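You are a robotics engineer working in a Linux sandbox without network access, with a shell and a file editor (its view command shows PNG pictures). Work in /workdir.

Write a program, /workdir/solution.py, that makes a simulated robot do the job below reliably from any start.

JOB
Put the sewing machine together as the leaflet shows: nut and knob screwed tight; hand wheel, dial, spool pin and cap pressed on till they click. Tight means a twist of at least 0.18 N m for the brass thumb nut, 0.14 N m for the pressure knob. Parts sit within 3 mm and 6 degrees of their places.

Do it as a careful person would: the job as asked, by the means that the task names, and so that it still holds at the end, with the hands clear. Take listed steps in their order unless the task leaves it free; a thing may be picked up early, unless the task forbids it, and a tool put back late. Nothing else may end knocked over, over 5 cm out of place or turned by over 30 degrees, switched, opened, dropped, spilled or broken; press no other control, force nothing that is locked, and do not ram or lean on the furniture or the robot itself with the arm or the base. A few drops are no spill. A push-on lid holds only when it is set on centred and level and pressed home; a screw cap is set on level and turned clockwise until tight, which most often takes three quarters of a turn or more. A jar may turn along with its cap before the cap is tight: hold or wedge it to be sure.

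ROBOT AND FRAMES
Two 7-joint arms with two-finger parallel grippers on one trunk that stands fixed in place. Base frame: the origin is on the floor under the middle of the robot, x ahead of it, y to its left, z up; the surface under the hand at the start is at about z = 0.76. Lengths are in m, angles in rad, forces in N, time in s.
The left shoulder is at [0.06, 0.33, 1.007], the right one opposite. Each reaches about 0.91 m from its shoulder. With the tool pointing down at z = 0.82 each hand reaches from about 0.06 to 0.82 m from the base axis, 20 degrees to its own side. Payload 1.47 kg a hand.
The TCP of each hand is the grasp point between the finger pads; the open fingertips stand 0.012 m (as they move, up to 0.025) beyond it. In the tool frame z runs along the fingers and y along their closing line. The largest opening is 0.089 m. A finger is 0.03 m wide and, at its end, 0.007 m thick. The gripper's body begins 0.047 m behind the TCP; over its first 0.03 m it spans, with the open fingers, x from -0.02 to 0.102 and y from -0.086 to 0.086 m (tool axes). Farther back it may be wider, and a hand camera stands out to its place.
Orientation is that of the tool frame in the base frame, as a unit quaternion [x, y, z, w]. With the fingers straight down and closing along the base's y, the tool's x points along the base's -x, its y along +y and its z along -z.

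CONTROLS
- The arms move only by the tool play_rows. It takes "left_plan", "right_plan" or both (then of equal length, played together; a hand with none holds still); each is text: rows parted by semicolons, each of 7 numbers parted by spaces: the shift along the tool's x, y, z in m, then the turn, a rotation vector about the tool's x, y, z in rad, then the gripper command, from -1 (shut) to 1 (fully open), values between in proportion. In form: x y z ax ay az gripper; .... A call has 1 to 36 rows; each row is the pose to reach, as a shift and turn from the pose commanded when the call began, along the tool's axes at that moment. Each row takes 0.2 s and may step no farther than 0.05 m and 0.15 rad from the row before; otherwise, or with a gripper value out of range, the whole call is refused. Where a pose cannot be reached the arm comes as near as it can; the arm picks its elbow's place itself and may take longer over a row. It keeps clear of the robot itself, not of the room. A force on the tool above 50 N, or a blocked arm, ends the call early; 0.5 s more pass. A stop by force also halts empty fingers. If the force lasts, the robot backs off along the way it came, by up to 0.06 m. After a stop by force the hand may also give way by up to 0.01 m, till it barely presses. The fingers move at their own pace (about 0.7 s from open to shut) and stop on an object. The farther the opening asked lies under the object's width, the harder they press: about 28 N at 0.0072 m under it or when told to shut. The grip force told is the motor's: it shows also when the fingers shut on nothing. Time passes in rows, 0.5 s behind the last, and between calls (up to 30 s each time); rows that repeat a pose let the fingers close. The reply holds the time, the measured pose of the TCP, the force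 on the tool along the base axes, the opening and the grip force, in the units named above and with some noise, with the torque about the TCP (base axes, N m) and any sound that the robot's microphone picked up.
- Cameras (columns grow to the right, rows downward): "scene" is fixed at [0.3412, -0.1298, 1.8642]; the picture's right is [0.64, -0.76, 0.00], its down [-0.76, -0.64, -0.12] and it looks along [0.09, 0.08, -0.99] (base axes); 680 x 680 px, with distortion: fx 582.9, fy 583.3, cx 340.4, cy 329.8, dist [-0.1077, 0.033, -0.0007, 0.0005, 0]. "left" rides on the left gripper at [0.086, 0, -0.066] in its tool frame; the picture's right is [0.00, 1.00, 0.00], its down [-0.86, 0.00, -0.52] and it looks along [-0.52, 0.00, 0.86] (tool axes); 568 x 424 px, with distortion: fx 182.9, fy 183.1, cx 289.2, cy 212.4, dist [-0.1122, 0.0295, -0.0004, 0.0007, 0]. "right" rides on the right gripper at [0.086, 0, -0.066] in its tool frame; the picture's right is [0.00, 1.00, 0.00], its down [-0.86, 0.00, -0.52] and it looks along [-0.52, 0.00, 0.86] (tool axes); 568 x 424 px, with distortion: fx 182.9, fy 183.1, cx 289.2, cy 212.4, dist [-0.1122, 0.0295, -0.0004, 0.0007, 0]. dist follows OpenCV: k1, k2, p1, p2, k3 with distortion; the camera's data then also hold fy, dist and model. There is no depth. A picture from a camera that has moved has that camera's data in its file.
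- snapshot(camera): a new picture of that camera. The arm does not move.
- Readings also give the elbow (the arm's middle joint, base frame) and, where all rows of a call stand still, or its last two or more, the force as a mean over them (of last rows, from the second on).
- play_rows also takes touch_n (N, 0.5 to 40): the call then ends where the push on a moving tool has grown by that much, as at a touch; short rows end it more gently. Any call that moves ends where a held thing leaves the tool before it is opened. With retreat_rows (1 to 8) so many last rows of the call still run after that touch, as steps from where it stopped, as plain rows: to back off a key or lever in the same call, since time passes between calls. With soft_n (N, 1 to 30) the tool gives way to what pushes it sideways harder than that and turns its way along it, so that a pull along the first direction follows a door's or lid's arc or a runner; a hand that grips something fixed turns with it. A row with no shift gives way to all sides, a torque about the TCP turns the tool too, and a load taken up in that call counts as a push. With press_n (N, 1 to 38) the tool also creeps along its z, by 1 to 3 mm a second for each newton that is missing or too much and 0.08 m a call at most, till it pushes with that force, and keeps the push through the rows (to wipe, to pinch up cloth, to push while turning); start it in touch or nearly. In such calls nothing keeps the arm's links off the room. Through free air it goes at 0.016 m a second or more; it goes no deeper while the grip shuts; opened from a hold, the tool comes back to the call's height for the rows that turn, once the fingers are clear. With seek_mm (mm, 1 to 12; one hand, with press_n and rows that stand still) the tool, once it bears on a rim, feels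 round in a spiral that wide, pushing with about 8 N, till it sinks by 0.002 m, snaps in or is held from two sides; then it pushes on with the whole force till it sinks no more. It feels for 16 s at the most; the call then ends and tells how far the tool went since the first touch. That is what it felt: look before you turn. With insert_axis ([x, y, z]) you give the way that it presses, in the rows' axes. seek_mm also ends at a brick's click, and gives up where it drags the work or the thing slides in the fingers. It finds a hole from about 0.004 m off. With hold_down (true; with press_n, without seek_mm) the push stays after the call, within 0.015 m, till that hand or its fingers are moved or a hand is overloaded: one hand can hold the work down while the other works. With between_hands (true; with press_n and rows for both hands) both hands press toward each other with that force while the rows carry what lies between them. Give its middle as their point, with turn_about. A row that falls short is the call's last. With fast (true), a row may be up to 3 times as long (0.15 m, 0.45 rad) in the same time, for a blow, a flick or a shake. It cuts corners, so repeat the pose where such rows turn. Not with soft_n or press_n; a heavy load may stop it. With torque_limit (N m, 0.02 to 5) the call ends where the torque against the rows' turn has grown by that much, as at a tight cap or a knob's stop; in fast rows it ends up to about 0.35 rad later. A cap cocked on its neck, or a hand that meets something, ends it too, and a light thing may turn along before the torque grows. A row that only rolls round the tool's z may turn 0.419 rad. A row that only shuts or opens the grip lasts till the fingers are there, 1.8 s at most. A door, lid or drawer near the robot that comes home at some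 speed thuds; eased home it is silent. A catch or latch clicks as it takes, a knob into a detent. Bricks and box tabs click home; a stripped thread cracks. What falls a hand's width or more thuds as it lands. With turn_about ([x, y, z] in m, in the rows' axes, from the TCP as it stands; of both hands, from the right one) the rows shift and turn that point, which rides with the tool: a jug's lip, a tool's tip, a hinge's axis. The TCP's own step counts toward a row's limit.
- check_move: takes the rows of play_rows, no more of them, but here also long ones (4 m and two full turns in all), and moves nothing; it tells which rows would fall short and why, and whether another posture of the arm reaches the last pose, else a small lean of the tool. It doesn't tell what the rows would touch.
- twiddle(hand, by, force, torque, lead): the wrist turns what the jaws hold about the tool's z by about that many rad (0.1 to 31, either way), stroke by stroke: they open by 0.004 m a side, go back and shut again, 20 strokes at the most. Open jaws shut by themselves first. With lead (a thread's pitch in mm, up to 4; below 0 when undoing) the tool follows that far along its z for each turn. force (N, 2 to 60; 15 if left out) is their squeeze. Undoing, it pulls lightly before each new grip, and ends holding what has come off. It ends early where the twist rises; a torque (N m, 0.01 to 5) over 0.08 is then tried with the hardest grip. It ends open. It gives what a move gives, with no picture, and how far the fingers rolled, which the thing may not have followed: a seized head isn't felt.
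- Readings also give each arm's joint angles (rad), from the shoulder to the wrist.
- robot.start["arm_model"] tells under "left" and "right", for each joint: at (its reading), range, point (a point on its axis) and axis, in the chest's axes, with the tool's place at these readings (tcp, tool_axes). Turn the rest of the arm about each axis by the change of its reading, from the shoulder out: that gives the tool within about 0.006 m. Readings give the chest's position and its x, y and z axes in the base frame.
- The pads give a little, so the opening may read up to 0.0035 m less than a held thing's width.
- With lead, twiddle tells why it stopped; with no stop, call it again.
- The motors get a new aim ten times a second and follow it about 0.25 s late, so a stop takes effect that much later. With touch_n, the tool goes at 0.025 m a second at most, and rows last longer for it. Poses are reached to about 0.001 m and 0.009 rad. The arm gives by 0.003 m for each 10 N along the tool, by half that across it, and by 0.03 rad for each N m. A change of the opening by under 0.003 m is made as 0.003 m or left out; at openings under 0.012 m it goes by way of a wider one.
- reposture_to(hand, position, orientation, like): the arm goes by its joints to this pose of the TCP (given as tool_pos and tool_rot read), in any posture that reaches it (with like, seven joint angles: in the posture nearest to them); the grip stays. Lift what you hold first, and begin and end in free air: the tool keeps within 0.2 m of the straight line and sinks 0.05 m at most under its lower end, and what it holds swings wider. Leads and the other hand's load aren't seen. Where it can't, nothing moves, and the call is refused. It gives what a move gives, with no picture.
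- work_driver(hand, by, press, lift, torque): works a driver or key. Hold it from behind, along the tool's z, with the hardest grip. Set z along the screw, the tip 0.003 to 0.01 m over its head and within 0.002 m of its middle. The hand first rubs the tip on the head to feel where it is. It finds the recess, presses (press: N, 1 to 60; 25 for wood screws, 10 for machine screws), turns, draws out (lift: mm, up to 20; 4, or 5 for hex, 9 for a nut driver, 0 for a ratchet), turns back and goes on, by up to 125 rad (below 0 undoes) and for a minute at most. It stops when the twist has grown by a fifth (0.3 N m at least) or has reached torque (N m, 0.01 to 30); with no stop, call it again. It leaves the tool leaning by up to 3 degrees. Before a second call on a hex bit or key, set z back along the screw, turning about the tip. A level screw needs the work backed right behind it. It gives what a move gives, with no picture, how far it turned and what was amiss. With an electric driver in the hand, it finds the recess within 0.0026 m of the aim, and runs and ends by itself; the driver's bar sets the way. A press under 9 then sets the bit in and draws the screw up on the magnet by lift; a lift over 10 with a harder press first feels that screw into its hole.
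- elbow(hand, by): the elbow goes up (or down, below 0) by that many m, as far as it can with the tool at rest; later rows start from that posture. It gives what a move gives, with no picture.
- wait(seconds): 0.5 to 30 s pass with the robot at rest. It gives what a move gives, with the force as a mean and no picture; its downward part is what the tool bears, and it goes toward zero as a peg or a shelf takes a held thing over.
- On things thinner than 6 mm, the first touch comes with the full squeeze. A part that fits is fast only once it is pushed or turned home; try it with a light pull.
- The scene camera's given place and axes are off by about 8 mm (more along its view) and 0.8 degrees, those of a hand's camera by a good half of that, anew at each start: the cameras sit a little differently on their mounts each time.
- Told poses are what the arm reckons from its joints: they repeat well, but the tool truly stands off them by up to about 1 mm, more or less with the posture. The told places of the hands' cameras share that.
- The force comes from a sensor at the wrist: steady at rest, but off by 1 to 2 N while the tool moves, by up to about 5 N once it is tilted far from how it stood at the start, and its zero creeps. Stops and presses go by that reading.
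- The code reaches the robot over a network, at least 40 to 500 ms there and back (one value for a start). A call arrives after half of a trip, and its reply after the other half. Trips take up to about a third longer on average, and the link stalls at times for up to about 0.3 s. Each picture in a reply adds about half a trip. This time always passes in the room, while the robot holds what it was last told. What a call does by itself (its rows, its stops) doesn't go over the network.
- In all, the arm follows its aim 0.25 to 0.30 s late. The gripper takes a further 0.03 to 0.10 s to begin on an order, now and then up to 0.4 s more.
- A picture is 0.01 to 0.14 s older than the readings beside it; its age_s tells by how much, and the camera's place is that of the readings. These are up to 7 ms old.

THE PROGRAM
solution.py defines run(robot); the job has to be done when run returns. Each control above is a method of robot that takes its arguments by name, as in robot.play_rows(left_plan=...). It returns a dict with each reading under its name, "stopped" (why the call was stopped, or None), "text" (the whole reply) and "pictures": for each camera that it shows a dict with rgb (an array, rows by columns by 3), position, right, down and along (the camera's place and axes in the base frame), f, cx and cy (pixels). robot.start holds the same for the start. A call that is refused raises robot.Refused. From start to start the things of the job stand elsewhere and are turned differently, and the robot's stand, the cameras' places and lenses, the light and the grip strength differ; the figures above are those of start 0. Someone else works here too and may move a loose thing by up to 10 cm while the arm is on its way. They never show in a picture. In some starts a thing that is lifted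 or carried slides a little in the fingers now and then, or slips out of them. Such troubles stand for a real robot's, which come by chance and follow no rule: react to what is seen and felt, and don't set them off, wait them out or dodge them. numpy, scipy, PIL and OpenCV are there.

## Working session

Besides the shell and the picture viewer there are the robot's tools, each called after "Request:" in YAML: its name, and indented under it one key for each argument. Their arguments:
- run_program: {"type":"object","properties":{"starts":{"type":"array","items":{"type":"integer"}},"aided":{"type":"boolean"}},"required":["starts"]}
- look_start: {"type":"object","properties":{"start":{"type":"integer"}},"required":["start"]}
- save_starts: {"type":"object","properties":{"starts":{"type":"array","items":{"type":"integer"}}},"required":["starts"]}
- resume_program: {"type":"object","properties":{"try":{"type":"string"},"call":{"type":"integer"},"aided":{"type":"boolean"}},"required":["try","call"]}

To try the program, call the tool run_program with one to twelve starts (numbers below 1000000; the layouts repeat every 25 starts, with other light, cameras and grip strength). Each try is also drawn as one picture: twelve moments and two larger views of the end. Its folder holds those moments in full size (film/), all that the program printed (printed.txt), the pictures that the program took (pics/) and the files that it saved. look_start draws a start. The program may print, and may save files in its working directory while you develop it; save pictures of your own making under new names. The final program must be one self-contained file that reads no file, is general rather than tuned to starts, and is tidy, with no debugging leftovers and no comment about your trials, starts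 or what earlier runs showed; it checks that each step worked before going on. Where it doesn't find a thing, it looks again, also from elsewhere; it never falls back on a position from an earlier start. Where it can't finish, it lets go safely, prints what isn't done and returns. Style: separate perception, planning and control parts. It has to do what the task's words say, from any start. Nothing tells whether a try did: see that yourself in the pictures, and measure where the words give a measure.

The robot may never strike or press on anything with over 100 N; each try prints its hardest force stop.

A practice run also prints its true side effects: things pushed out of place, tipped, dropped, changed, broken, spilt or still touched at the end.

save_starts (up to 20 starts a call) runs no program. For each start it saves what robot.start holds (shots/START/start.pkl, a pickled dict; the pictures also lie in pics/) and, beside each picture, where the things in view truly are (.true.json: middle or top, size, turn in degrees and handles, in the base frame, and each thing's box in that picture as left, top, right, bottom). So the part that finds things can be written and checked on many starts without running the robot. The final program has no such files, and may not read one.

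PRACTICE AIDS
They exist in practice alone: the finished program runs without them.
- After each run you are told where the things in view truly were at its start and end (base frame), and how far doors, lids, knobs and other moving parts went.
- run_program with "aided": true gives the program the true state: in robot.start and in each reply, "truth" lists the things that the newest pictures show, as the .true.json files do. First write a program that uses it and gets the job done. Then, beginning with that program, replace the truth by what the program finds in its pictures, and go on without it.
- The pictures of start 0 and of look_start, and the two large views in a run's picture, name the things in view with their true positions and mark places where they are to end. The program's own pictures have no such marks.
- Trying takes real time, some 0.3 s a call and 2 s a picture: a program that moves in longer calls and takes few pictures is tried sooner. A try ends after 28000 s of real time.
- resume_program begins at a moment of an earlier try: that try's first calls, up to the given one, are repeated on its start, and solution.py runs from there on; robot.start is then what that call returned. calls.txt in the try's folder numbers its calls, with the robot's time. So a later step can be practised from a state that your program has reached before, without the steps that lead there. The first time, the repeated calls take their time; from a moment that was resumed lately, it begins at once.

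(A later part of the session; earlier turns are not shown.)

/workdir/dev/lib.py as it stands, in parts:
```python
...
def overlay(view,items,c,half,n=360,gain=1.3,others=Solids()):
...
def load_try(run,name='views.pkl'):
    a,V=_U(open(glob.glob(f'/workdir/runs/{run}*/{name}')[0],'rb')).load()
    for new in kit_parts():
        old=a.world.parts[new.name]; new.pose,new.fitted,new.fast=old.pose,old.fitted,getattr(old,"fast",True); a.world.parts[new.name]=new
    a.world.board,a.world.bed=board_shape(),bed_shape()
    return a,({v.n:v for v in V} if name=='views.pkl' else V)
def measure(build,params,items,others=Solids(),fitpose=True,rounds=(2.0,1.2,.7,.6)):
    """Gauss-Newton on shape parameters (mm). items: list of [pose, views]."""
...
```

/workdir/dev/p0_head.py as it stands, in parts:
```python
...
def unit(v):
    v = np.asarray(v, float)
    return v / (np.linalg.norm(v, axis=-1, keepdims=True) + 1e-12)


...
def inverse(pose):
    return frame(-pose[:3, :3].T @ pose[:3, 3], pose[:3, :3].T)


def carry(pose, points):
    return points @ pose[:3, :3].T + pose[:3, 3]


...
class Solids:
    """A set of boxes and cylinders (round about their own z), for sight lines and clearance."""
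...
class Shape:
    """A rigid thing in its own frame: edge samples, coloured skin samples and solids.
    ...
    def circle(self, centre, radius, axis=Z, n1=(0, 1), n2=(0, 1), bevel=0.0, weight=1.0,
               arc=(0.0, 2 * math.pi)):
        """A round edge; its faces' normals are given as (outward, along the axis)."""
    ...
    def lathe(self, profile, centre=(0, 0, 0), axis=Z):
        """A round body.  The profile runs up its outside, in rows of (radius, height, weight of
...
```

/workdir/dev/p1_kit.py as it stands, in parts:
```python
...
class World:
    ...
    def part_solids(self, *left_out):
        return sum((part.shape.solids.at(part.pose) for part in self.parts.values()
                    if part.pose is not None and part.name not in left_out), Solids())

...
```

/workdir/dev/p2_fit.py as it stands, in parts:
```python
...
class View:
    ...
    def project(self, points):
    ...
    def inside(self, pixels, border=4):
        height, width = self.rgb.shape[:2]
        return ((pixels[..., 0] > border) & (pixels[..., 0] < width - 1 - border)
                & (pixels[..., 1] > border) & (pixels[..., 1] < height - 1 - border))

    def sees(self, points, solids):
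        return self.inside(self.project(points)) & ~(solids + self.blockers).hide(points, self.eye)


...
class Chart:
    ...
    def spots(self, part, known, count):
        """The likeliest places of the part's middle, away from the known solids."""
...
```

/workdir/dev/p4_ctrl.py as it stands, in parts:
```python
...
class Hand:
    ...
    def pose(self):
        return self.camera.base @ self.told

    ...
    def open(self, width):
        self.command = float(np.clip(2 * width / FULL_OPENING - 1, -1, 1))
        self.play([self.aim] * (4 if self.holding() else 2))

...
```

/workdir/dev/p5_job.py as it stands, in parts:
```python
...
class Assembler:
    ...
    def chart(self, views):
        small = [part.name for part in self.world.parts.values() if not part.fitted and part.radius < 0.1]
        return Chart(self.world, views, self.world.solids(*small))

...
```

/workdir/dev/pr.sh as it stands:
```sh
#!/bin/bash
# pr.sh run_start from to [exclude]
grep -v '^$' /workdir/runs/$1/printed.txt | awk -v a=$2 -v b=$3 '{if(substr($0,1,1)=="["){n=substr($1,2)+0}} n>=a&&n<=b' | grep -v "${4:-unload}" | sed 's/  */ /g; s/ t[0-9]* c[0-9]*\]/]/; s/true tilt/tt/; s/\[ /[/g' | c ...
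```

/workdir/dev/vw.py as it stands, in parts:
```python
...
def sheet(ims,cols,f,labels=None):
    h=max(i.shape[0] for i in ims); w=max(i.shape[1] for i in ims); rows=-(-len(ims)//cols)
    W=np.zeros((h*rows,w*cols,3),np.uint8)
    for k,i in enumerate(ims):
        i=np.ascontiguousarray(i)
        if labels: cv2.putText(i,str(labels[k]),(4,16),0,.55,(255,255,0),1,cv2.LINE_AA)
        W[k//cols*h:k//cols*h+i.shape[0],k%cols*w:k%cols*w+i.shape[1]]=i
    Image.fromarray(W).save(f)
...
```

```bash
cd /workdir/dev; cat p5_job.py
```

```text
# =============================================================================
# 5. The job
# =============================================================================

SURVEY_SPOTS = ((-0.15, 0.08), (-0.15, 0.33), (0.13, 0.36), (0.15, 0.14))
ATTEMPTS = 8
SEARCH_ORDER = ("machine arm", "top cover", "needle plate", "hand wheel", "tension dial", "felt pad", "cotton reel",
                "brass thumb nut", "bobbin case", "spool cap", "pressure knob", "feed dog", "lower bobbin",
                "winder bobbin", "needle bar", "spool pin")


class Assembler:
    """Carries out the leaflet."""

    def __init__(self, robot):
        self.robot = robot
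        self.world = World()
        self.hands = [Hand(robot, side) for side in HANDS]
        self.active = None
        self.feet = self.world.robot = self.hands[0].foot + self.hands[1].foot
        for hand, other in zip(self.hands, self.hands[::-1]):
            hand.neighbour = other.berth

    def headroom(self):
        """The world's solids, and the space in which unseen things may stand."""
        unseen = Shape().box((-300, 340), (-520, 520), (0, 38))
        unseen.box((340, 800), (-900, 900), (0, 300))
        for side in (-1, 1):
            unseen.box((-250, 800), sorted((560 * side, 900 * side)), (0, 300))
        return self.world.solids() + unseen.solids.at(self.world.kit)

    def park(self, hand):
        self.world.robot = self.feet
        hand.go(hand.rest, self.world.solids())
        self.world.robot = self.feet + hand.berth

    def use(self, hand):
        """Gets the other hand out of this one's way."""
        if hand is not self.active:
            self.park(next(other for other in self.hands if other is not hand))
            self.active = hand

    def look_at(self, hand, target, distances, earlier=(), yaws=None, ignoring=()):
        """A picture of the target from the best place that the hand can get to."""
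        self.use(hand)
        solids = self.headroom()
        eyes = [view.eye for view in earlier]
        for _, tool in zip(range(4), viewpoints(hand, target, solids, distances, eyes, yaws, self.world.solids(*ignoring))):
            try:
                hand.go(tool, solids if room(solids, hand.aim, hand.width) > 0.005 else self.world.solids())
                return hand.look()
            except Trouble as trouble:
                debug("look", trouble)
        return None

    def nearest_hand(self, point):
        return min(self.hands, key=lambda hand: np.linalg.norm(hand.kinematics.shoulder - point)
                   - 0.05 * (hand is self.active))

    # --- getting to know the place ---

    def find_bed(self):
        world, arm = self.world, self.world.parts["machine arm"]
        scene = View(self.robot.start["pictures"]["scene"], Camera())
        world.kit, _ = find_kit(world, [scene] + [hand.first_view for hand in self.hands])
        arm.pose = world.kit @ arm.rack

    def calibrate(self, hand, leading):
        """Learns how the hand's camera sits from pictures of the bed taken all round, and the
        bed's height from a light touch."""
        world, camera = self.world, hand.camera
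        well = np.array([-0.008, 0.06, BED_HEIGHT])
        views = [self.look_at(hand, carry(world.kit, well), (0.24, 0.3))]
        if leading:
            shifts = grid(*[np.arange(-36, 37, 3) * MM] * 2, [0])
            turned = [world.kit @ frame(axes=turn(Z * angle * DEG)) for angle in np.arange(-7.5, 8, 1.5)]
            scores = np.array([sweep(world.bed, pose, shifts, views) for pose in turned])
            best = np.unravel_index(scores.argmax(), scores.shape)
            world.kit = fit_pose(world.bed, shifted(turned[best[0]], shifts[best[1]]), views, slack((3, 3, 0.1), (0.02, 0.02, 2)))
            self.assume_racked()
        outward = carry(world.kit, well) - hand.kinematics.shoulder
        side = np.sign(np.cross(outward, hand.pose[:3, 0])[2])
        for yaw in math.atan2(-outward[1], -outward[0]) + side * np.array([130, 65, 0, -65, -130]) * DEG:
            view = self.look_at(hand, carry(world.kit, well), (0.15, 0.18, 0.22), views[1:], yaw + np.array([0, -15, 15]) * DEG)
            views += [view] if view else []
        others = world.solids("bed")
        bed = fit_mount(world.bed, world.kit, views, well, others)
        debug("cal0", hand.side, bed[:3, 3] / MM, mmdeg(difference(camera.mount, np.eye(4))))
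        bed = shifted(bed, Z * self.touch_bed(hand, bed))
        bed = fit_pose(world.bed, bed, views, slack((5, 5, 0.02), (0.02, 0.02, 2)), others, (2, 1.2, 0.8, 0.7), camera=camera)
        if leading:
            world.kit = bed
            self.assume_racked()
        else:
            camera.base = frame(world.kit[:3, 3] - bed[:3, 3])
            hand.aim = camera.base @ hand.aim
        camera.white = measure_white(world, views)
        match = Match(world.bed, world.kit, views, others)
        debug("cal1", hand.side, mmdeg(difference(bed, np.eye(4))), mmdeg(difference(camera.mount, np.eye(4))), match.edges, match.paint, camera.white)
        return views

    def assume_racked(self):
        for part in self.world.parts.values():
            if part.rack is not None:
                part.pose = self.world.kit @ part.rack

    def touch_bed(self, hand, bed):
        """How far the bed's top lies above its place in that pose, by the fingertips."""
        spot = carry(bed, np.array([-0.02, 0.01, BED_HEIGHT + finger_reach(0)]))
        solids = self.world.solids()
        tools = np.array([frame(spot + Z * 0.015, pointing_down(yaw)) for yaw in np.arange(16) * 22.5 * DEG])
        joints, strain = hand.kinematics.solve(tools)
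        cost = strain + 0.4 * np.abs(joints - hand.joints).max(1) + [100 * (room(solids, tool, 0) < 0.012) for tool in tools]
        above = tools[cost.argmin()]
        hand.open(0.001)
        hand.go(above, solids)
        if not hand.feel(shifted(above, -Z * 0.025), 2.0, 2 * MM):
            raise Trouble("the bed was not felt")
        height = hand.pose[2, 3] - spot[2]
        hand.move(shifted(above, Z * 0.04), 1.0)
        hand.open(FULL_OPENING)
        return height

    def survey(self, hand):
        """Pictures of all the table on this hand's side."""
        side = np.sign(hand.kinematics.shoulder[1])
        spots = [carry(self.world.kit, np.array([x, y * side, 0.02])) for x, y in SURVEY_SPOTS]
        views = [self.look_at(hand, spot, (0.22, 0.26, 0.3), ignoring=self.world.parts) for spot in spots]
        return [view for view in views if view]

    def chart(self, views):
        small = [part.name for part in self.world.parts.values() if not part.fitted and part.radius < 0.1]
        return Chart(self.world, views, self.world.solids(*small))

    def take_stock(self, views):
        """Finds every part in the pictures, the easily told ones first."""
        world, chart = self.world, self.chart(views)
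        for part in world.parts.values():
            if part.rack is not None:
                others = world.solids(part.name)
                match = follow_part(part, part.pose, best_views(views, carry(part.pose, part.middle), others, 4), others)
                debug("rack", part.name, match.grade, match.length, mmdeg(difference(match.pose, part.pose)))
                part.pose = tidy_pose(part, match.pose) if match.grade > PLAUSIBLE else None
        for kinds, count, least in (([True], 5, LIKELY), ([True, False], 4, 0.52)):
            for part in (world.parts[name] for name in SEARCH_ORDER):
                if part.pose is None:
                    matches = candidates(world, part, chart, views, kinds, count, least)
                    part.pose = matches[0].pose if matches else None
                    debug("stock", part.name, kinds, np.array([m.grade for m in matches]), part.pose is not None and truth(part, part.pose))

    # --- finding a part ---

    def close_ups(self, part, pose, views, count):
        """Adds near pictures of the part, from other sides."""
        middle = carry(pose, part.balance)
        distances = max(0.125, 1.9 * part.radius) * np.array([1, 1.2, 1.45, 1.75])
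        hand = self.nearest_hand(middle)
        for _ in range(count):
            view = self.look_at(hand, middle + Z * 0.008, distances, views, ignoring=[part.name])
            views = views + [view] if view else views
        return views

    def examine(self, part, seen):
        """Looks closely at where the part is thought to be.  Tells whether it is there, and adds
        the pictures to those seen."""
        world, pose = self.world, part.pose
        others = world.solids(part.name).near(pose[:3, 3], 0.4)
        views = self.close_ups(part, pose, [], 2)
        match = levelled(part, follow_part(part, pose, views, others), views, others)
        if match.grade < SURE + 0.04 or 0.2 < abs(match.pose[2, 2]) < 0.9999 and part.radius < 0.04:
            views = self.close_ups(part, pose, views, 1)
            match = levelled(part, follow_part(part, pose, views, others), views, others)
        if match.grade < LIKELY + 0.04:
            match = max(match, identify(world, part, carry(pose, part.middle), views), key=lambda m: m.evidence)
        debug("examine", part.name, len(views), match.grade, match.edges, match.paint, match.length, truth(part, match.pose))
        part.pose = match.pose if match.grade > PLAUSIBLE else None
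        seen += views
        return part.pose is not None

    def locate(self, part):
        """Makes sure where the part is; searches the table if it is not where it was last seen."""
        last, views = part.pose, []
        if last is not None and self.examine(part, views):
            return views
        first = self.active if last is None else self.nearest_hand(last[:3, 3])
        for hand in [None] * bool(views) + sorted(self.hands, key=lambda hand: hand is not first):
            views += self.survey(hand) if hand else []
            for match in candidates(self.world, part, self.chart(views), views, [True, False], 6 if hand else 2,
                                    0.45 if hand else PLAUSIBLE)[:3]:
                part.pose = match.pose
                if self.examine(part, views):
                    return views
        raise Trouble("it was not found")

    def refresh(self, views):
        """Follows the machine in new pictures: the bed may slide, and the arm has some play."""
        world = self.world
        for name, stray in (("bed", slack((1, 1, 0.02), (0.01, 0.01, 0.3))), ("machine arm", slack((0.4, 0.4, 0.1), 0.25))):
            if name == "bed" or world.parts[name].fitted:
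                loose = world.part_solids(*[part.name for part in world.riders(name)], name)
                match = follow_assembly(world, name, views, stray, loose)
                debug("refresh", name, match.grade, match.length, mmdeg(difference(match.pose, world.pose(name))), name != "bed" and truth(world.parts[name], match.pose))
                if match.grade > PLAUSIBLE:
                    world.move(name, match.pose)

    def misplacement(self, part):
        """How far the part is from its seat, as a share of what is allowed."""
        goal, poses = self.world.goal(part), same_poses(part, part.pose)
        tilt = min(angle_between(pose[:3, 2], goal[:3, 2]) if part.round else np.linalg.norm(difference(pose, goal)[3:])
                   for pose in poses)
        shift = np.linalg.norm(carry(part.pose, part.middle) - carry(goal, part.middle))
        debug("misplacement", part.name, (carry(part.pose, part.middle) - carry(goal, part.middle)) / MM, tilt / DEG)
        return max(shift / (3 * MM), tilt / (6 * DEG))

    def is_fitted(self, part):
        """Finds the part, and tells whether it sits in its place and is fast."""
        views = self.locate(part)
        if np.linalg.norm(self.world.seat_offset(part)) < 0.03:
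            self.refresh(views)
        allowed = 1.5 if part.clicks else 0.85
        if self.misplacement(part) > allowed:
            part.fast = not (part.clicks or part.twist)
            return False
        return part.fast

    # --- carrying a part ---

    def grasp(self, part, transfer):
        world, hand = self.world, transfer.hand
        self.use(hand)
        others = world.solids(part.name).near(part.pose[:3, 3], 0.4)
        hand.open(transfer.take_opening)
        tool = transfer.start @ transfer.hold
        hand.go(shifted(tool, way_out(tool) * 0.035), world.solids())
        match = settle(part, transfer.start, [hand.look()], others, slack((2, 2, 0.1), (0.1, 0.1, 0.1 if part.round else 1)))
        debug("hover", match.grade, match.length, mmdeg(difference(match.pose, transfer.start)), truth(part, match.pose))
        if match.grade < 0.42 and match.length > 40:
            raise Mishap("it has moved")
        tool = match.pose @ transfer.hold
        hand.move(shifted(tool, way_out(tool) * 0.025))
        if hand.feel(tool, 4.0, 3 * MM) and np.linalg.norm(hand.pose[:3, 3] - tool[:3, 3]) > 2 * MM:
            raise Trouble("the fingers met something on the way")
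        hand.play([tool] * 2)
        hand.shut()
        debug("shut", hand.width / MM, transfer.width / MM, hand.force, mmdeg(difference(hand.pose, tool)), hand.reply[hand.side + "_grasp_force"])
        if not -5 * MM < hand.width - transfer.width < 2.5 * MM:
            raise Trouble("the fingers did not close on it")
        pose = shifted(match.pose, -carry(inverse(hand.pose), tool[:3, 3])[1] * hand.pose[:3, 1])
        match = settle(part, pose, [hand.look()], others, slack((0.7, 0.7, 0.1), 1.0))
        debug("gripped", match.grade, match.length, mmdeg(difference(match.pose, pose)), truth(part, match.pose))
        pose = match.pose if match.grade > FAINT else pose
        hand.load, hand.grip, hand.held_width, part.pose = part, inverse(hand.pose) @ pose, hand.width, None

    def lift(self, hand, stroke):
        goal = shifted(hand.aim, stroke)
        if hand.feel(goal, 25.0, 5 * MM):
            self.let_go(hand, hand.width + 0.006)
            raise Trouble("it is stuck")
        self.check_load(hand)

    def check_load(self, hand):
        """Looks at how the part now sits in the fingers."""
        part, view = hand.load, hand.look()
        match = follow_load(part, hand.pose, hand.grip, view, self.world.solids().near(hand.pose[:3, 3], 0.3))
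        debug("load", hand.width / MM, match.grade, match.length, mmdeg(difference(inverse(hand.pose) @ match.pose, hand.grip)), truth(part, match.pose))
        if match.grade > FAINT:
            hand.grip = inverse(hand.pose) @ match.pose
        return view

    def let_go(self, hand, opening):
        """Opens the fingers and draws them off what they held."""
        if hand.load:
            hand.load.pose, hand.load = hand.pose @ hand.grip, None
        hand.open(opening)
        hand.move(shifted(hand.aim, way_out(hand.aim) * 0.03), 0.4)

    def put_down(self, hand, pose, opening, height=0.025):
        """Lowers the held part till it stands in that pose, and lets go."""
        hand.go(shifted(pose, Z * height) @ inverse(hand.grip), self.world.solids())
        self.check_load(hand)
        tool = pose @ inverse(hand.grip)
        hand.move(shifted(tool, Z * (height - 0.017)))
        hand.feel(shifted(tool, -Z * 0.006), 2.5, 1.5 * MM)
        self.let_go(hand, opening)

    # --- fitting a part ---

    def line_up(self, part, transfer):
        """Carries the part to just before its place.  Returns the tool's pose with the part home."""
        world, hand = self.world, transfer.hand
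        axis = world.goal(part)[:3, 2]
        hand.go(shifted(transfer.end, axis * (part.depth + 0.012)) @ inverse(hand.grip), world.solids())
        view = self.check_load(hand)
        base = "machine arm" if "machine arm" in world.carriers(part) else "bed"
        match = follow_assembly(world, base, [view], slack((0.7, 0.7, 0.1), 0.01), part.shape.solids.at(hand.pose @ hand.grip))
        debug("machine", base, match.grade, match.length, mmdeg(difference(match.pose, world.pose(base))))
        seen = match.pose @ inverse(world.pose(base)) if match.grade > FAINT else np.eye(4)
        home = seen @ transfer.end @ inverse(hand.grip)
        hand.move(shifted(home, axis * (part.depth + 0.004)), 0.3)
        return home

    def slide_home(self, part, hand, home, axis):
        """Feels the part onto its seat, or as far as its thread or catch.  Tells whether it got there."""
        def left():
            return (hand.pose - home)[:3, 3] @ axis

        short = part.thread + 1.5 * MM if part.twist else (4.5 * MM if part.clicks else 1.5 * MM)
        widths = [4 * MM, 6 * MM]
        while True:
            before = left()
            touched = hand.feel(shifted(hand.aim, -axis * (max(before, 0) + 4 * MM)), 4.0, 2 * MM)
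            debug("felt", touched, left() / MM, mmdeg(difference(hand.pose, home)), hand.force)
            if left() < short:
                return True
            if before - left() < MM:
                if not widths:
                    return left() < min(short + 2.5 * MM, part.depth / 2)
                hand.seek(axis, widths.pop(0))
                debug("seek", left() / MM, mmdeg(difference(hand.pose, home)), hand.force, hand.reply["stopped"])

    def screw_tight(self, part, hand, home):
        """Turns the part down its thread till the twist rises, and stays up on a second try."""
        hand.load, part.pose = None, hand.pose @ hand.grip
        start, axis, turned = hand.pose, home[:3, 2], 0.0
        way = np.clip((home - start)[:3, 3] @ axis + MM, 0, part.thread)
        for _ in range(9):
            rolled, tight = hand.twiddle(9, 1.5 * part.twist, part.pitch)
            turned += rolled
            debug("twiddle", turned, mmdeg(difference(hand.pose, start)), hand.reply["stopped"], hand.sounds)
            if tight and rolled < 1:
                part.pose = self.world.goal(part)
                return True
            sunk = min(turned / (2 * math.pi) * part.pitch, way)
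            axes = turn_between(hand.pose[:3, 2], start[:3, 2]) @ hand.pose[:3, :3]
            hand.move(frame(start[:3, 3] + sunk * start[:3, 2], axes), 0.3)
            hand.raise_elbow()
        return False

    def seat(self, part, transfer, in_place):
        """Brings the held part home, makes it fast and lets go."""
        hand, goal = transfer.hand, self.world.goal(part)
        axis = goal[:3, 2]
        for _ in range(2):
            if in_place:
                home = shifted(hand.pose, -axis * carry(inverse(goal), (hand.pose @ hand.grip)[:3, 3])[2])
            else:
                home = self.line_up(part, transfer)
            hand.sounds = ""
            if self.slide_home(part, hand, home, axis):
                break
            in_place = False
            hand.move(shifted(home, axis * (part.depth + 0.012)), 0.3)
        else:
            raise Trouble("it would not go in")
        debug("seated", (lambda m: (m.grade, m.length, mmdeg(difference(m.pose, transfer.end)), truth(part, m.pose)))(settle(part, hand.pose @ hand.grip, [hand.look()], self.world.solids(), slack(1, 4))))
        if part.twist:
            part.fast = self.screw_tight(part, hand, home)
        elif part.clicks:
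            part.fast = hand.press(axis, 30, max((hand.pose - home)[:3, 3] @ axis, 0) + 7 * MM)
        self.let_go(hand, transfer.leave_opening)
        if part.clicks and part.fast:
            part.pose = goal

    def plan(self, part, shunned, in_place):
        nearest = self.nearest_hand(part.pose[:3, 3])
        hands = [(hand, 1.0 * (hand is not self.active) + 0.5 * (hand is not nearest)) for hand in self.hands]
        transfer, final = plan_move(self.world, part, hands, shunned, in_place)
        if transfer is None and angle_between(part.pose[:3, 2], Z) < 25 * DEG:
            part.pose = upright(part, part.pose)
            transfer, final = plan_move(self.world, part, hands, shunned, in_place)
        if transfer is None:
            raise Trouble("there is no way to hold it")
        return transfer, final

    def install(self, part):
        """Works on a part till it is seen to be fitted."""
        shunned, in_place, last = [], False, Trouble("it does not stay in its place")
        for _ in range(ATTEMPTS):
            transfer = None
            try:
                if self.is_fitted(part):
                    part.fitted = True
                    return
                beside, before = self.world.seat_offset(part)
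                in_place = not (in_place or part.fast) and beside < 3 * MM and before < part.depth + MM
                transfer, final = self.plan(part, shunned, in_place)
                debug("plan", transfer.hand.side, final, in_place, transfer.cost, transfer.hold[:3, 3] / MM, turn_vector(transfer.hold[:3, :3] @ DOWN) / DEG)
                self.grasp(part, transfer)
                if not (in_place and final):
                    self.lift(transfer.hand, transfer.lift)
                if final:
                    self.seat(part, transfer, in_place)
                else:
                    self.put_down(transfer.hand, transfer.end, transfer.leave_opening)
            except Trouble as trouble:
                debug("TROUBLE", part.name, trouble)
                last = trouble
                if transfer and not isinstance(trouble, Mishap):
                    shunned.append((transfer.end if transfer.hand.load else transfer.start) @ transfer.hold)
                self.recover()
        raise last

    def recover(self):
        """Gets the working hand empty and clear after a mishap."""
        hand = self.active
        if hand.load and not hand.lost_load():
            part = hand.load
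            deep = part.rack is not None and part.rack[2, 3] > 0.012
            try:
                self.put_down(hand, plan_setting_aside(self.world, hand), hand.width + 0.008, 0.025 + deep * part.depth)
                return
            except Trouble:
                if hand.load and not hand.lost_load():
                    hand.feel(shifted(hand.aim, -Z * 0.3), 3.0, 5 * MM)
        if hand.load:
            part, pose = hand.load, hand.pose @ hand.grip
            drop = carry(pose, part.hull)[:, 2].min() - self.world.floor(pose[None, :3, 3])[0]
            hand.load, part.pose = None, shifted(pose, -Z * drop)
        if hand.command < 0.9:
            hand.open(hand.width + 0.008)
        hand.play(line_between(hand.aim, shifted(hand.aim, way_out(hand.aim) * 0.03)))

    def prepare(self):
        self.find_bed()
        views = []
        for hand in self.hands[::-1]:
            views += self.calibrate(hand, not views) + self.survey(hand)
        self.take_stock(views)
```

```bash
cd /workdir; for s in 50 64 69; do grep -a "checkpoint" runs/019_start$s/printed.txt | tail -1; grep -ac snapshot runs/019_start$s/trace.txt; done; grep -ah "examine bobbin case" runs/01[0-9]_start*/printed.txt | cut -c1-150 | tail -32; echo; grep -ah " seek " runs/019_start*/printed.txt | cut -c1-170; ps aux --sort=-%mem | head -5 | cut -c1-150
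```

```text
[739 t1847 c371] == checkpoint spool cap
204
[708 t1944 c302] == checkpoint spool cap
203
[654 t1945 c622] == checkpoint cotton reel
233
[61 t158 c32] examine bobbin case 2 0.75 0.73 0.84 550.84 at [473.8 190.8 774.3] tilt 0.0 ERR [-0.2 -0.2  1.3] true tilt 0
[81 t196 c37] examine bobbin case 2 0.78 0.71 0.98 475.87 at [429.   84.4 791.8] tilt 0.0 ERR [-0.  -0.6  0.8] true tilt 0
[60 t161 c108] examine bobbin case 2 0.76 0.79 0.78 531.36 at [474.2 191.5 774.3] tilt 0.0 ERR [0.2 0.5 1.3] true tilt 0
[83 t210 c115] examine bobbin case 3 0.8 0.73 0.97 765.64 at [427.   85.6 795. ] tilt 10.4 ERR [-0.   0.6  1. ] true tilt 11
[92 t231 c118] examine bobbin case 3 0.84 0.78 0.98 754.66 at [426.8  85.7 794.8] tilt 9.2 ERR [-0.2  0.7  0.8] true tilt 11
[100 t247 c121] examine bobbin case 3 0.8 0.74 0.97 752.91 at [427.   85.6 794.6] tilt 10.3 ERR [0.  0.6 0.6] true tilt 11
[109 t265 c124] examine bobbin case 3 0.82 0.77 0.98 753.27 at [426.9  85.7 795. ] tilt 10.6 ERR [-0.1  0.7  1. ] true tilt 11
[117 t281 c127] examine bobbin case 3 0.8 0.72 0.98 728.22 at [427.2  85.5 794.4] tilt 11.5 ERR [0.2 0.5 0.4] true tilt 11
[62 t168 c33] examine bobbin case 2 0.82 0.82 0.9 566.47 at [475.2 142.7 774.4] tilt 0.0 ERR [-0.8  0.7  1.4] true tilt 0
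[84 t218 c38] examine bobbin case 2 0.75 0.68 0.95 501.43 at [478.7  35.6 792.3] tilt 0.0 ERR [-0.3  0.6  1.3] true tilt 0
[63 t181 c43] examine bobbin case 2 0.81 0.8 0.89 560.1 at [475.8 142.3 774.8] tilt 0.0 ERR [-0.2  0.3  1.8] true tilt 0
[84 t221 c48] examine bobbin case 2 0.73 0.63 0.95 495.55 at [478.3  35.5 792. ] tilt 0.0 ERR [-0.7  0.5  1. ] true tilt 0
[64 t168 c183] examine bobbin case 3 0.77 0.73 0.86 843.49 at [615.2 300.2 770.2] tilt 24.3 ERR [0.2 1.2 0.2] true tilt 23
[88 t225 c189] examine bobbin case 2 0.75 0.67 0.95 497.12 at [427.8  35.4 791.8] tilt 0.0 ERR [-0.2  0.4  0.8] true tilt 0
[71 t200 c219] examine bobbin case 3 0.16 0.0 0.0 0.0 at [241.   84.6 779.9] tilt 0.0 ERR [ -27.  -245.4   15.9] true tilt 0
[77 t218 c225] examine bobbin case 3 0.42 0.14 0.94 500.11 at [489.9 455.8 766.2] tilt 177.0 ERR [221.9 125.8   2.2] true tilt 0
[97 t305 c261] examine bobbin case 3 0.6 0.42 0.97 401.51 at [428.8 185.7 792.9] tilt 163.5 ERR [ 160.8 -144.3   28.9] true tilt 0
[105 t329 c269] examine bobbin case 3 0.6 0.41 0.97 287.72 at [428.2 185.2 791.7] tilt 168.7 ERR [ 160.2 -144.8   27.7] true tilt 0
[112 t346 c274] examine bobbin case 3 0.6 0.42 0.96 421.63 at [429.5 185.9 793. ] tilt 176.5 ERR [ 161.5 -144.1   29. ] true tilt 0
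[120 t366 c278] examine bobbin case 3 0.62 0.44 0.99 336.56 at [428.7 185.9 791.3] tilt 170.4 ERR [ 160.7 -144.1   27.3] true tilt 0
[127 t385 c283] examine bobbin case 3 0.63 0.46 0.97 394.17 at [427.5 185.7 790.5] tilt 175.6 ERR [ 159.5 -144.3   26.5] true tilt 0
[135 t405 c287] examine bobbin case 3 0.64 0.46 1.0 392.78 at [428.5 185.9 789.7] tilt 177.6 ERR [ 160.5 -144.1   25.7] true tilt 0
[142 t424 c292] examine bobbin case 3 0.64 0.49 0.97 297.46 at [428.1 184.5 789.7] tilt 171.0 ERR [ 160.1 -145.5   25.7] true tilt 0
[149 t443 c297] examine bobbin case 3 0.62 0.44 0.97 397.55 at [427.9 184.9 793. ] tilt 176.9 ERR [ 159.9 -145.1   29. ] true tilt 0
[60 t170 c112] examine bobbin case 2 0.72 0.65 0.91 545.77 at [703.4 504.4 763.7] tilt 0.0 ERR [-0.6  0.4 -1.3] true tilt 1
[86 t227 c119] examine bobbin case 3 0.7 0.61 0.91 781.3 at [528.4 184.9 791.3] tilt 0.0 ERR [ 0.4 -0.1  0.3] true tilt 0
[62 t172 c134] examine bobbin case 2 0.84 0.84 0.91 567.9 at [504.7 167.1 772.5] tilt 0.0 ERR [ 0.7  0.1 -0.5] true tilt 0
[84 t214 c140] examine bobbin case 2 0.73 0.67 0.92 507.27 at [529.4 -15.8 791.6] tilt 0.0 ERR [0.4 0.2 0.6] true tilt 0

[80 t214 c188] seek -2.18 [-1.5  1.7 -2.2 -2.2  0.4  0.6] [-0.11 -0.72  7.01] None
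[166 t406 c235] seek 0.11 [ 0.1 -0.3  0.1  0.  -1.1 -0.3] [0.49 1.1  6.11] None
[473 t1331 c298] seek 2.17 [-2.2  0.7  2.1  1.1  2.2  0. ] [-6.89  1.5   1.68] stopped in row 11 (left hand): it sank and bears again, or is held from two sides; the comm
[692 t1762 c360] seek 0.25 [2.  0.5 0.3 0.2 0.2 0.2] [-2.14  0.21  6.39] stopped in row 12 (right hand): it sank and bears again, or is held from two sides; the commanded
[76 t210 c117] seek -0.3 [-2.9  0.2 -0.3 -0.1 -1.4  1. ] [-1.39 -0.05  6.7 ] stopped in row 12 (left hand): it sank and bears again, or is held from two sides; the comman
[463 t1393 c235] seek 0.7 [-0.7  1.   2.9 -0.1  1.9 -0.5] [-4.86  1.06  0.99] stopped in row 12 (left hand): it sank and bears again, or is held from two sides; the comma
[567 t1596 c263] seek -1.22 [-0.6 -0.  -1.2 -0.4 -0.4 -0.2] [-0.33  0.28  4.1 ] stopped in row 12 (left hand): it sank and bears again, or is held from two sides; the com
[695 t1915 c299] seek -0.53 [-1.2 -0.6 -0.5 -0.   0.2  0.1] [-0.44 -0.32  6.  ] stopped in row 12 (right hand): it sank and bears again, or is held from two sides; the co
[213 t662 c534] seek 0.68 [-1.2  1.2  0.7 -0.3 -2.4 -0.2] [-0.69  0.97  5.07] stopped in row 12 (left hand): it sank and bears again, or is held from two sides; the comma
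[295 t835 c550] seek 6.15 [-0.9 -0.4  6.1 -0.2  0.2 -0.1] [-3.13 -0.5   4.13] stopped in row 9 (right hand): it sank and bears again, or is held from two sides; the comma
[502 t1617 c590] seek 2.19 [-2.2  0.7  1.9  1.2  2.  -0.4] [-5.7   2.39  0.39] stopped in row 11 (left hand): it sank and bears again, or is held from two sides; the comm
[545 t1713 c598] seek -0.19 [ 0.8  0.2  1.7 -1.4  4.7  0.5] [ 0.17 -6.6  -1.52] None
[685 t2037 c639] seek 7.75 [ 1.2  0.1  7.7  0.1 -0.1  1. ] [-0.38 -0.14  8.31] None
[687 t2052 c639] seek 1.65 [ 4.5  3.3  1.6  0.2  0.  -0.1] [-0.07 -0.09  7.91] stopped in row 12 (right hand): it sank and bears again, or is held from two sides; the com
USER       PID %CPU %MEM    VSZ   RSS TTY      STAT START   TIME COMMAND
root         1  0.3  0.3  66252 13848 ?        S<Ll 19:10   0:57 /process_api --firecracker-init --addr 0.0.0.0:2024 --max-ws-buffer-size 32768 --bloc
agent      445  0.0  0.1   6036  5072 ?        Ss   19:10   0:00 bash /dev/fd/3
agent     5065  0.0  0.1   7112  4212 ?        R    23:39   0:00 ps aux --sort=-%mem
```

```bash
cd /workdir; grep -ah " examine " runs/019_start{50,64,69}/printed.txt | sed -E 's/.*examine //' | awk '{ for(i=1;i<=NF;i++) if($i ~ /^[0-9]$/){n=i;break}; name=""; for(j=1;j<n;j++) name=name"_"$j; printf "%s %s/%s ", name, $(n+1), $(n+2); print "" }' | sort | awk '{a[$1]=a[$1]" "$2} END{for(k in a) print k, a[k]}'; cat /tmp/t9.py
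```

```text
_lower_bobbin  0.76/0.77 0.78/0.79 0.79/0.81 0.8/0.84 0.81/0.82 0.82/0.82
_felt_pad  0.7/0.65 0.78/0.73 0.79/0.72 0.79/0.75 0.8/0.74 0.82/0.77
_spool_cap  0.16/0.0 0.63/0.5 0.66/0.51 0.72/0.6 0.74/0.68 0.76/0.69 0.76/0.69 0.77/0.69 0.79/0.75 0.8/0.74 0.8/0.77 0.8/0.77 0.84/0.8
_winder_bobbin  0.75/0.69 0.78/0.75 0.79/0.74 0.8/0.77 0.81/0.81 0.81/0.82
_bobbin_case  0.7/0.61 0.72/0.65 0.73/0.67 0.75/0.67 0.77/0.73 0.84/0.84
_top_cover  0.8/0.71 0.85/0.79 0.87/0.83 0.88/0.85 0.9/0.87 0.91/0.88 0.91/0.89
_pressure_knob  0.64/0.61 0.67/0.62 0.67/0.62 0.7/0.71 0.72/0.68 0.72/0.72 0.73/0.65 0.74/0.71 0.75/0.78
_needle_plate  0.75/0.65 0.78/0.71 0.78/0.71 0.8/0.73 0.85/0.79 0.85/0.8 0.86/0.8 0.86/0.81
_hand_wheel  0.47/0.27 0.72/0.59 0.72/0.59 0.74/0.67 0.76/0.71 0.78/0.75 0.81/0.74 0.81/0.75 0.81/0.75 0.84/0.78
_cotton_reel  0.65/0.52 0.73/0.64 0.74/0.64 0.78/0.71 0.79/0.74 0.8/0.75 0.85/0.84
_spool_pin  0.67/0.51 0.74/0.62 0.75/0.65 0.79/0.74 0.82/0.79 0.83/0.81
_machine_arm  0.81/0.76 0.82/0.75 0.83/0.77 0.85/0.8 0.85/0.81 0.86/0.83
_needle_bar  0.61/0.65 0.63/0.63 0.63/0.65 0.63/0.69 0.63/0.72 0.64/0.66
_tension_dial  0.69/0.62 0.74/0.75 0.75/0.76 0.79/0.76 0.79/0.92 0.81/0.87
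_feed_dog  0.29/0.27 0.37/0.31 0.6/0.54 0.61/0.7 0.63/0.63 0.68/0.66 0.68/0.66 0.7/0.72 0.74/0.72
_brass_thumb_nut  0.72/0.66 0.74/0.68 0.77/0.71 0.78/0.72 0.78/0.73 0.82/0.84 0.83/0.8
exec(open('/workdir/dev/lib.py').read())
def debug(*a): print(round(time.process_time()),*[np.round(x, 2) if isinstance(x, (float, np.ndarray)) else x for x in a], flush=True)
NAME={'cotton reel':'pink cotton reel','lower bobbin':'pink bobbin','winder bobbin':'pink bobbin'}
def truth(part,pose):
    c=carry(pose,part.middle); T=[t for v in V for t in v.truth if t['name']==NAME.get(part.name,part.name)]; t=min(T,key=lambda t:np.linalg.norm(t['centre']-c)); return f'err {np.round((c-t["centre"])*1e3)} tilt {t["tilt"]} {angle_between(pose[:3,2],Z)/DEG:.0f}'
for run in sys.argv[1:]:
    run=[r for r in RUNS if r.endswith(run)][0]; print(run)
    w,vs,d=load_run(run); a=Assembler(type('R',(),dict(start=d['start']))); w.robot=a.feet; a.world=w; V=[v for v in vs if v.tag in('cal','survey')]
    a.take_stock(V)
```

```bash
cd /workdir; dev/pr.sh 019_start64 445 480 'refresh' 190; dev/pr.sh 019_start69 672 690 'refresh' 190; grep -ah "feed dog" runs/019_start69/printed.txt | cut -c1-170
```

```text
[447] examine tension dial 3 0.69 0.62 0.86 618.09 at [425.1 299.6 783.5] tilt 89.0 ERR [0.1 -0.4 0.5] tt 90
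[447] misplacement tension dial [-116.57 180.24 -119.21] 1.93
[447] plan left True False 1.25 [-20.87 0. 16.4 ] [-0. -90. -0.]
[450] hover 0.72 180.04 [0.2 0.3 0. 0. 0. 0. ] at [425.3 299.9 783.5] tilt 89.0 ERR [0.3 -0.1 0.5] tt 90
[454] shut 27.7 27.8 [-0.2 0.55 -0.69] [0.4 0.1 0.4 -0.3 0.3 -0.3] 28.1
[455] gripped 0.6 171.68 [-0.2 0.1 0.1 -0. 0.2 -0.5] at [425.1 300.1 783.6] tilt 88.8 ERR [0.1 0.1 0.6] tt 90
[457] load 27.7 0.64 189.88 [0.5 0.1 -0.7 -0. 0.4 -0.3] at [425.3 299.7 819. ] tilt 89.2 ERR [0.3 -0.3 1. ] tt 90
[459] load 27.7 0.53 113.02 [-0.1 -0. -0.2 0. -2.3 -0.1] at [518.4 119.7 903.6] tilt 88.7 ERR [0.4 0.7 1.6] tt 92
[459] machine machine arm 0.66 1711.82 [-0.2 0.3 0.2 0. 0. 0. ]
[461] felt True 8.83 [-8.8 0.3 0.1 -0.4 -0.1 -0.2] [0.6 0.7 -1.4]
[462] felt True 9.03 [-9. 0.1 -0.1 -0.4 -0.1 -0.3] [0.3 0.5 -1.2]
[463] seek 0.7 [-0.7 1. 2.9 -0.1 1.9 -0.5] [-4.86 1.06 0.99] stopped in row 12 (left hand): it sank and bears again, or is held from two sides; the commanded pose is now the measured one
[464] felt True 0.5 [-0.5 0.8 3. -0. 2.3 -0.6] [-1.2 0. -0.9]
[465] seated (np.float64(0.5206028536840679), np.float64(28.571490452183355), array([-1.5, 1. , 2.5, -0. , 1.5, -1.2]), 'at [540.2 120.4 905.3] tilt 89.3 ERR [0.2 0.4 1.3] tt 92')
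[465] press 0.0 0.0 0.0 [0. 0. 0. 0. 0. 0.] [0. 0. 0.] 
[466] press 1.0 1.32 -0.24 [-0.2 0. -0.1 0. -0.4 -0. ] [-1.31 0.82 0.41] 
[467] press 2.0 3.36 -0.04 [-0. -0.1 -0.1 0. -0.2 -0.1] [-3.36 1.41 1.37] 
[468] press 3.0 6.12 0.16 [0.2 0.1 -0.3 0. -0.1 -0.1] [-6.12 2.31 2.43] 
[469] press 4.0 8.63 0.56 [0.6 0.1 -0.2 0.2 0.1 -0.1] [-8.64 3.12 3.29] 
[470] press 5.0 8.97 1.07 [1.1 -0.1 0.1 0.2 0.2 -0.1] [-8.98 3.23 3.38] 
[471] press 6.0 11.33 1.37 [1.4 -0.1 0.2 0.2 0.3 -0.2] [-11.34 3.95 4.31] 
[472] press 7.0 13.54 1.46 [1.5 0.2 0.3 0.2 0.4 -0.2] [-13.55 4.65 5.11] 
[473] press 8.0 15.23 1.86 [1.9 0.3 0.3 0.2 0.4 -0.4] [-15.26 4.18 5.63] 
[474] press 9.0 14.11 3.16 [3.2 0.2 0.3 0.2 0.5 -0.3] [-14.13 4.61 5.53] snap
[475] unload [-2.2 0.3 0.2 0. 0.3 -0.3] [-6.29 2.4 2.6 ] snap
[476] unload [-0.6 0.3 0.1 -0.1 -0. -0.2] [-1.79 1.08 1.01] snap
[675] shut 23.0 24.1 [-0.18 -0.07 0.55] [0.1 -0.4 0.9 0.4 0.1 0.1] 27.8
[676] gripped 0.77 206.74 [0. 0.1 -0. 0. -0.7 0. ] at [378.9 -181. 772.2] tilt 35.7 ERR [0.9 0. 0.2] tt 35
[678] load 23.0 0.72 211.87 [0. -0. -0.4 0. -0.6 0. ] at [378.5 -181.2 806.9] tilt 36.2 ERR [0.5 -0.2 0.9] tt 35
[681] load 23.8 0.73 211.82 [-1. -0. 1.7 -0. 1.7 -0. ] at [568.5 -133.9 1008.1] tilt 1.9 ERR [-0.5 0.1 -1.9] tt 2
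[681] machine machine arm 0.71 1575.76 [0.2 0.3 -0.1 -0. 0. -0. ]
[683] felt True 8.45 [1.3 0.3 8.4 -0. -0.2 -0. ] [-0.4 0.1 1.3]
[684] felt True 8.45 [0.9 0. 8.4 -0. -0.3 -0. ] [0. -0.1 1.7]
[685] seek 7.75 [1.2 0.1 7.7 0.1 -0.1 1. ] [-0.38 -0.14 8.31] None
[686] felt True 7.05 [1.1 0.5 7. 0.1 -0.5 -0.1] [0. -0.1 2.6]
[687] seek 1.65 [4.5 3.3 1.6 0.2 0. -0.1] [-0.07 -0.09 7.91] stopped in row 12 (right hand): it sank and bears again, or is held from two sides; the commanded pose is now the measured one
[688] felt True 1.15 [5.1 3.7 1.1 0.2 0. -0.1] [0.9 -0.3 2.4]
[689] seated (np.float64(0.478551946873676), np.float64(201.52496835828555), array([3.1, 3.4, 1.7, -3.8, 15.8, -0.1]), 'at [573.6 -128.5 989.8] tilt 16.4 ERR [-0.4 -0.5 -2.2] tt 27')
[689] press 0.0 0.0 0.0 [0. 0. 0. 0. 0. 0.] [0. 0. 0.] 
[690] press 1.0 0.44 -0.15 [-0.8 -0.5 0.2 -0. -0. 0.1] [-0.11 0.44 0.44] 
[58 t135 c37] stock feed dog [True] [] False
[58 t135 c134] stock feed dog [True, False] [] False
[84 t214 c140] ===== feed dog
[101 t282 c214] examine feed dog 3 0.37 0.31 0.47 462.36 at [729.3  38.2 769. ] tilt 115.9 ERR [  79.3 -208.8   -5. ] true tilt 24
[117 t370 c350] examine feed dog 3 0.29 0.27 0.34 523.63 at [ 622.1 -452.2  766.4] tilt 0.0 ERR [ -27.9 -699.2   -7.6] true tilt 24
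[117 t370 c350] TROUBLE feed dog it was not found
[142 t508 c513] examine feed dog 3 0.68 0.66 0.76 701.88 at [650.9 247.  774.1] tilt 25.9 ERR [ 0.9 -0.   0.1] true tilt 24
[142 t508 c513] misplacement feed dog [ 81.59 262.51 -20.82] 43.05
[166 t561 c523] examine feed dog 3 0.7 0.72 0.7 634.13 at [569.5 -15.3 794.2] tilt 0.0 ERR [ 0.5 -0.3 -0.8] true tilt 0
[166 t561 c523] misplacement feed dog [ 0.27 -0.01 -0.72] 0.48
[166 t561 c523] == checkpoint feed dog
```

```bash
cd /workdir; cat > /tmp/t30.py <<'EOF'
exec(open('/workdir/dev/lib.py').read())
ims=[]
for run,name in (('019_start69','feed dog'),('019_start51','bobbin case')):
    a,V=load_try(run); 
    st=sorted(glob.glob(f'/workdir/runs/{run}/state_*.pkl'),key=lambda f:int(f.split('_')[-1][:-4]))[0]
    b,n=load_try(run,st.split('/')[-1]); w=b.world
    vs=[v for k,v in V.items() if 0<k<=n]
    T=[t for v in vs for t in v.truth if t['name']==name][0]; c=np.array(T['centre'])
    print(run,n,len(vs),c,carry(inverse(w.kit),c))
    ch=b.chart(vs); part=w.parts[name]
    sp,sc=ch.spots(part,w.part_solids(name),12); print(np.round(np.linalg.norm((sp-c)[:,:2],axis=1)*1e3),sc)
    vis=[v for v in vs if v.inside(v.project(c[None]),10)[0]]
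    vis.sort(key=lambda v:np.linalg.norm(v.eye-c))
    ims+=[overlay(v,[],c,0.05,240) for v in vis[:6]]
sheet(ims,6,'/tmp/a.png')
EOF
OMP_NUM_THREADS=1 python /tmp/t30.py
```

```text
019_start69 58 20 [0.65 0.25 0.77] [0.09 0.35 0.01]
[ 22. 696. 105.  26. 222.  13.  73.  83. 670. 687. 478. 268.] [0.78 0.71 0.65 0.64 0.63 0.62 0.57 0.57 0.5  0.49 0.48 0.48]
019_start51 56 20 [0.27 0.33 0.76] [-0.19  0.23 -0.01]
[471. 435. 243. 268. 220. 191. 575. 333. 262.   2. 239. 561.] [0.69 0.59 0.58 0.57 0.53 0.52 0.49 0.46 0.45 0.45 0.44 0.41]
```

View /tmp/a.png

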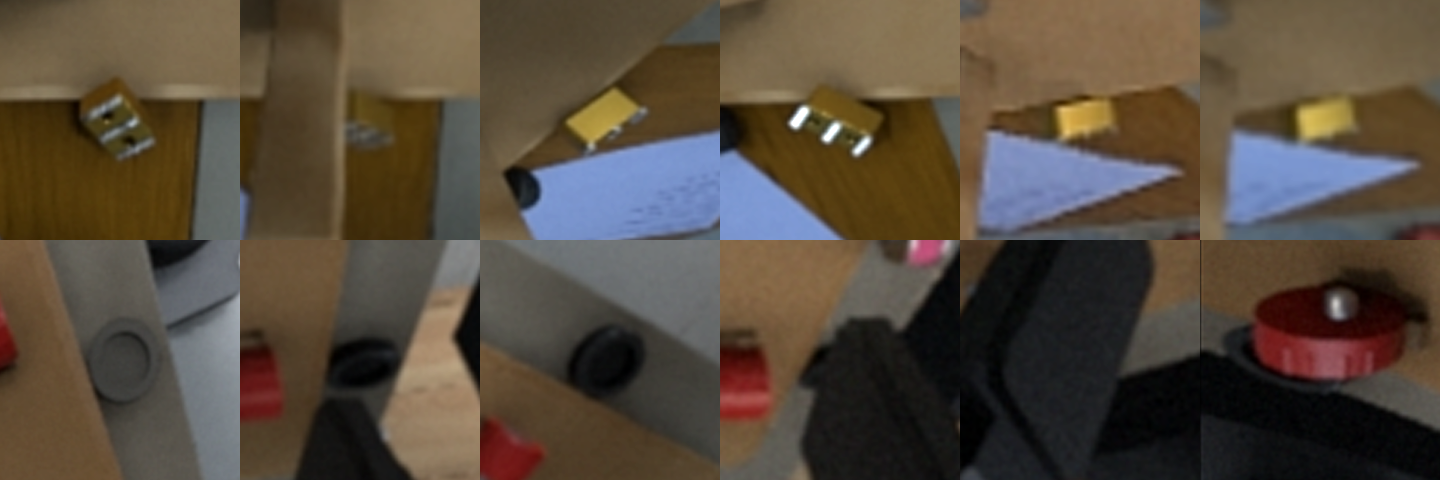

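```bash
cd /workdir; cat > /tmp/t31.py <<'EOF'
exec(open('/workdir/dev/lib.py').read())
ims=[]
for run in ('019_start69','019_start64','019_start50'):
    a,V=load_try(run); p=a.world.parts['hand wheel']; pose=p.pose
    st=sorted(glob.glob(f'/workdir/runs/{run}/state_*.pkl'),key=lambda f:int(f.split('_')[-1][:-4]))
    n0,n1=[int(f.split('_')[-1][:-4]) for f in st[11:13]]
    c=carry(pose,np.array([0,0,.018]))
    vis=[v for k,v in V.items() if k>n1-12 and v.inside(v.project(c[None]),30)[0] and unit(v.eye-c)@pose[:3,2]>0.35]
    vis.sort(key=lambda v:np.linalg.norm(v.eye-c)); print(run,[v.n for v in vis])
    ims+=[overlay(v,[],c,0.045,300,1.1) for v in vis[:2]]+[overlay(v,[(p.shape,pose)],c,0.045,300,1.1) for v in vis[:2]]
sheet(ims,4,'/tmp/a.png')
EOF
OMP_NUM_THREADS=1 python /tmp/t31.py
```

```text
019_start69 [662, 660, 658]
019_start64 [639, 678]
019_start50 [702]
```

View /tmp/a.png

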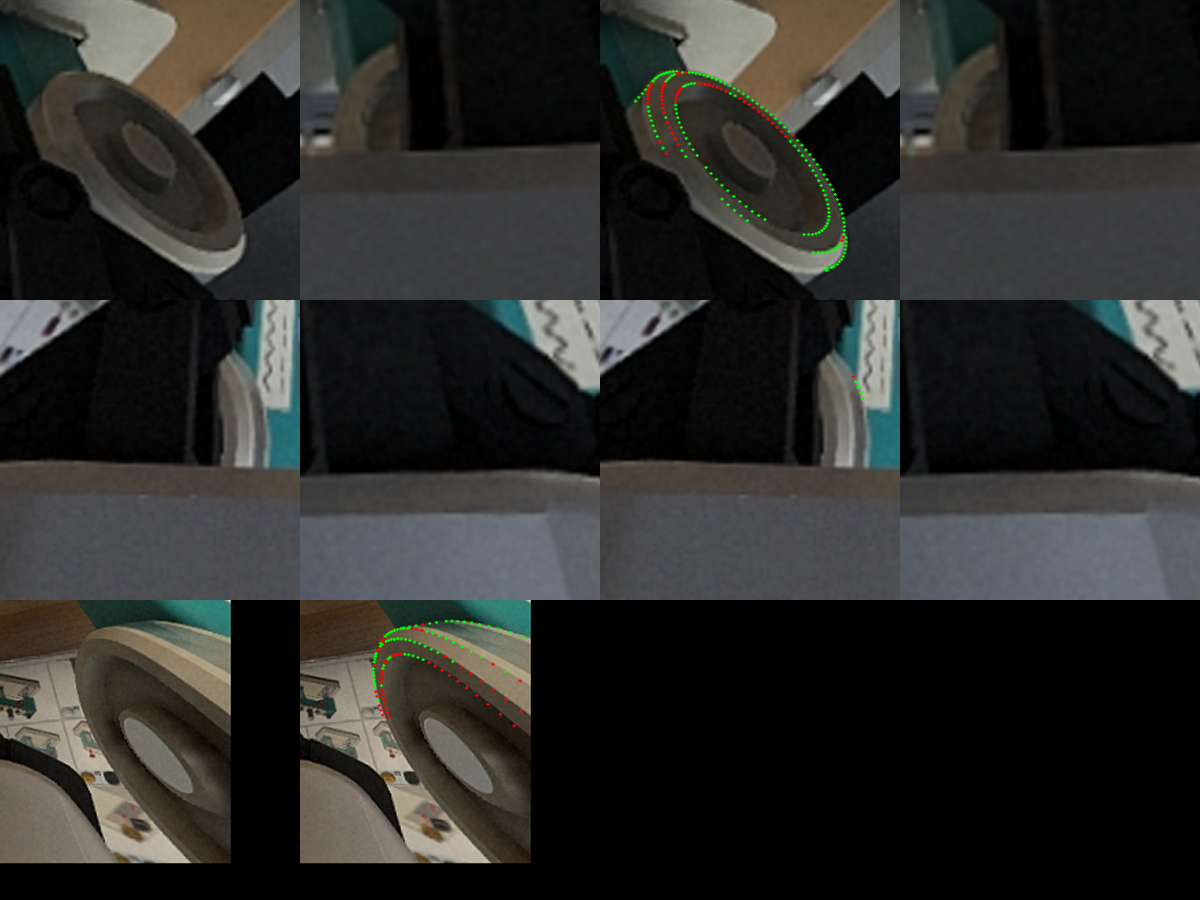

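```bash
cd /workdir; cat > /tmp/t32.py <<'EOF'
exec(open('/workdir/dev/lib.py').read())
items=[]
for run in ('019_start69','019_start64','019_start50'):
    a,V=load_try(run); p=a.world.parts['hand wheel']
    st=sorted(glob.glob(f'/workdir/runs/{run}/state_*.pkl'),key=lambda f:int(f.split('_')[-1][:-4]))
    n0,n1=[int(f.split('_')[-1][:-4]) for f in st[11:13]]
    b,_=load_try(run,st[0].split('/')[-1]); 
    for pose,sel in ((p.pose,lambda k:k>n1-5),(b.world.parts['hand wheel'].pose,lambda k:0<k<n0+5)):
        c=carry(pose,np.array([0,0,.018]))
        vis=[v for k,v in V.items() if sel(k) and v.sees(c[None],Solids())[0] and unit(v.eye-c)@pose[:3,2]>0.3 and np.linalg.norm(v.eye-c)<.22]
        print(run,[v.n for v in vis])
        items+=[[pose,[v]] for v in vis[:3]]
def build(rh=9.5,zh=18.,rr=27.8):
    s = Shape(2.0).lathe([(0, -13, 0, None), (2, -13, 1, None), (3.7, -11, 0, "steel"),
                          (3.7, 0, 0, "cream"), (32.9, 0, 1, "cream"), (36, 3, 1, "steel"),
                          (36, 15.1, 1, "cream"), (32.9, 18.1, 1, "cream"), (0, 18.1, 0, None)])
    return s.circle((0, 0, 18.1), rr, weight=0.5).circle((0,0,zh),rh)
s=measure(build,dict(rh=9.,zh=18.,rr=27.8),items,rounds=(4,3,2,1.2,.7))
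sheet([overlay(v[0],[(s,p)],carry(p,np.array([0,0,.018])),0.045,300,1.2) for p,v in items],5,'/tmp/a.png')
EOF
OMP_NUM_THREADS=1 python /tmp/t32.py
```

```text
019_start69 [662]
019_start69 [28, 108, 112, 117, 438, 450, 529]
019_start64 []
019_start64 [396]
019_start50 [702]
019_start50 [418]
rh=10.01±0.03, zh=18.09±0.03, rr=27.89±0.03
```

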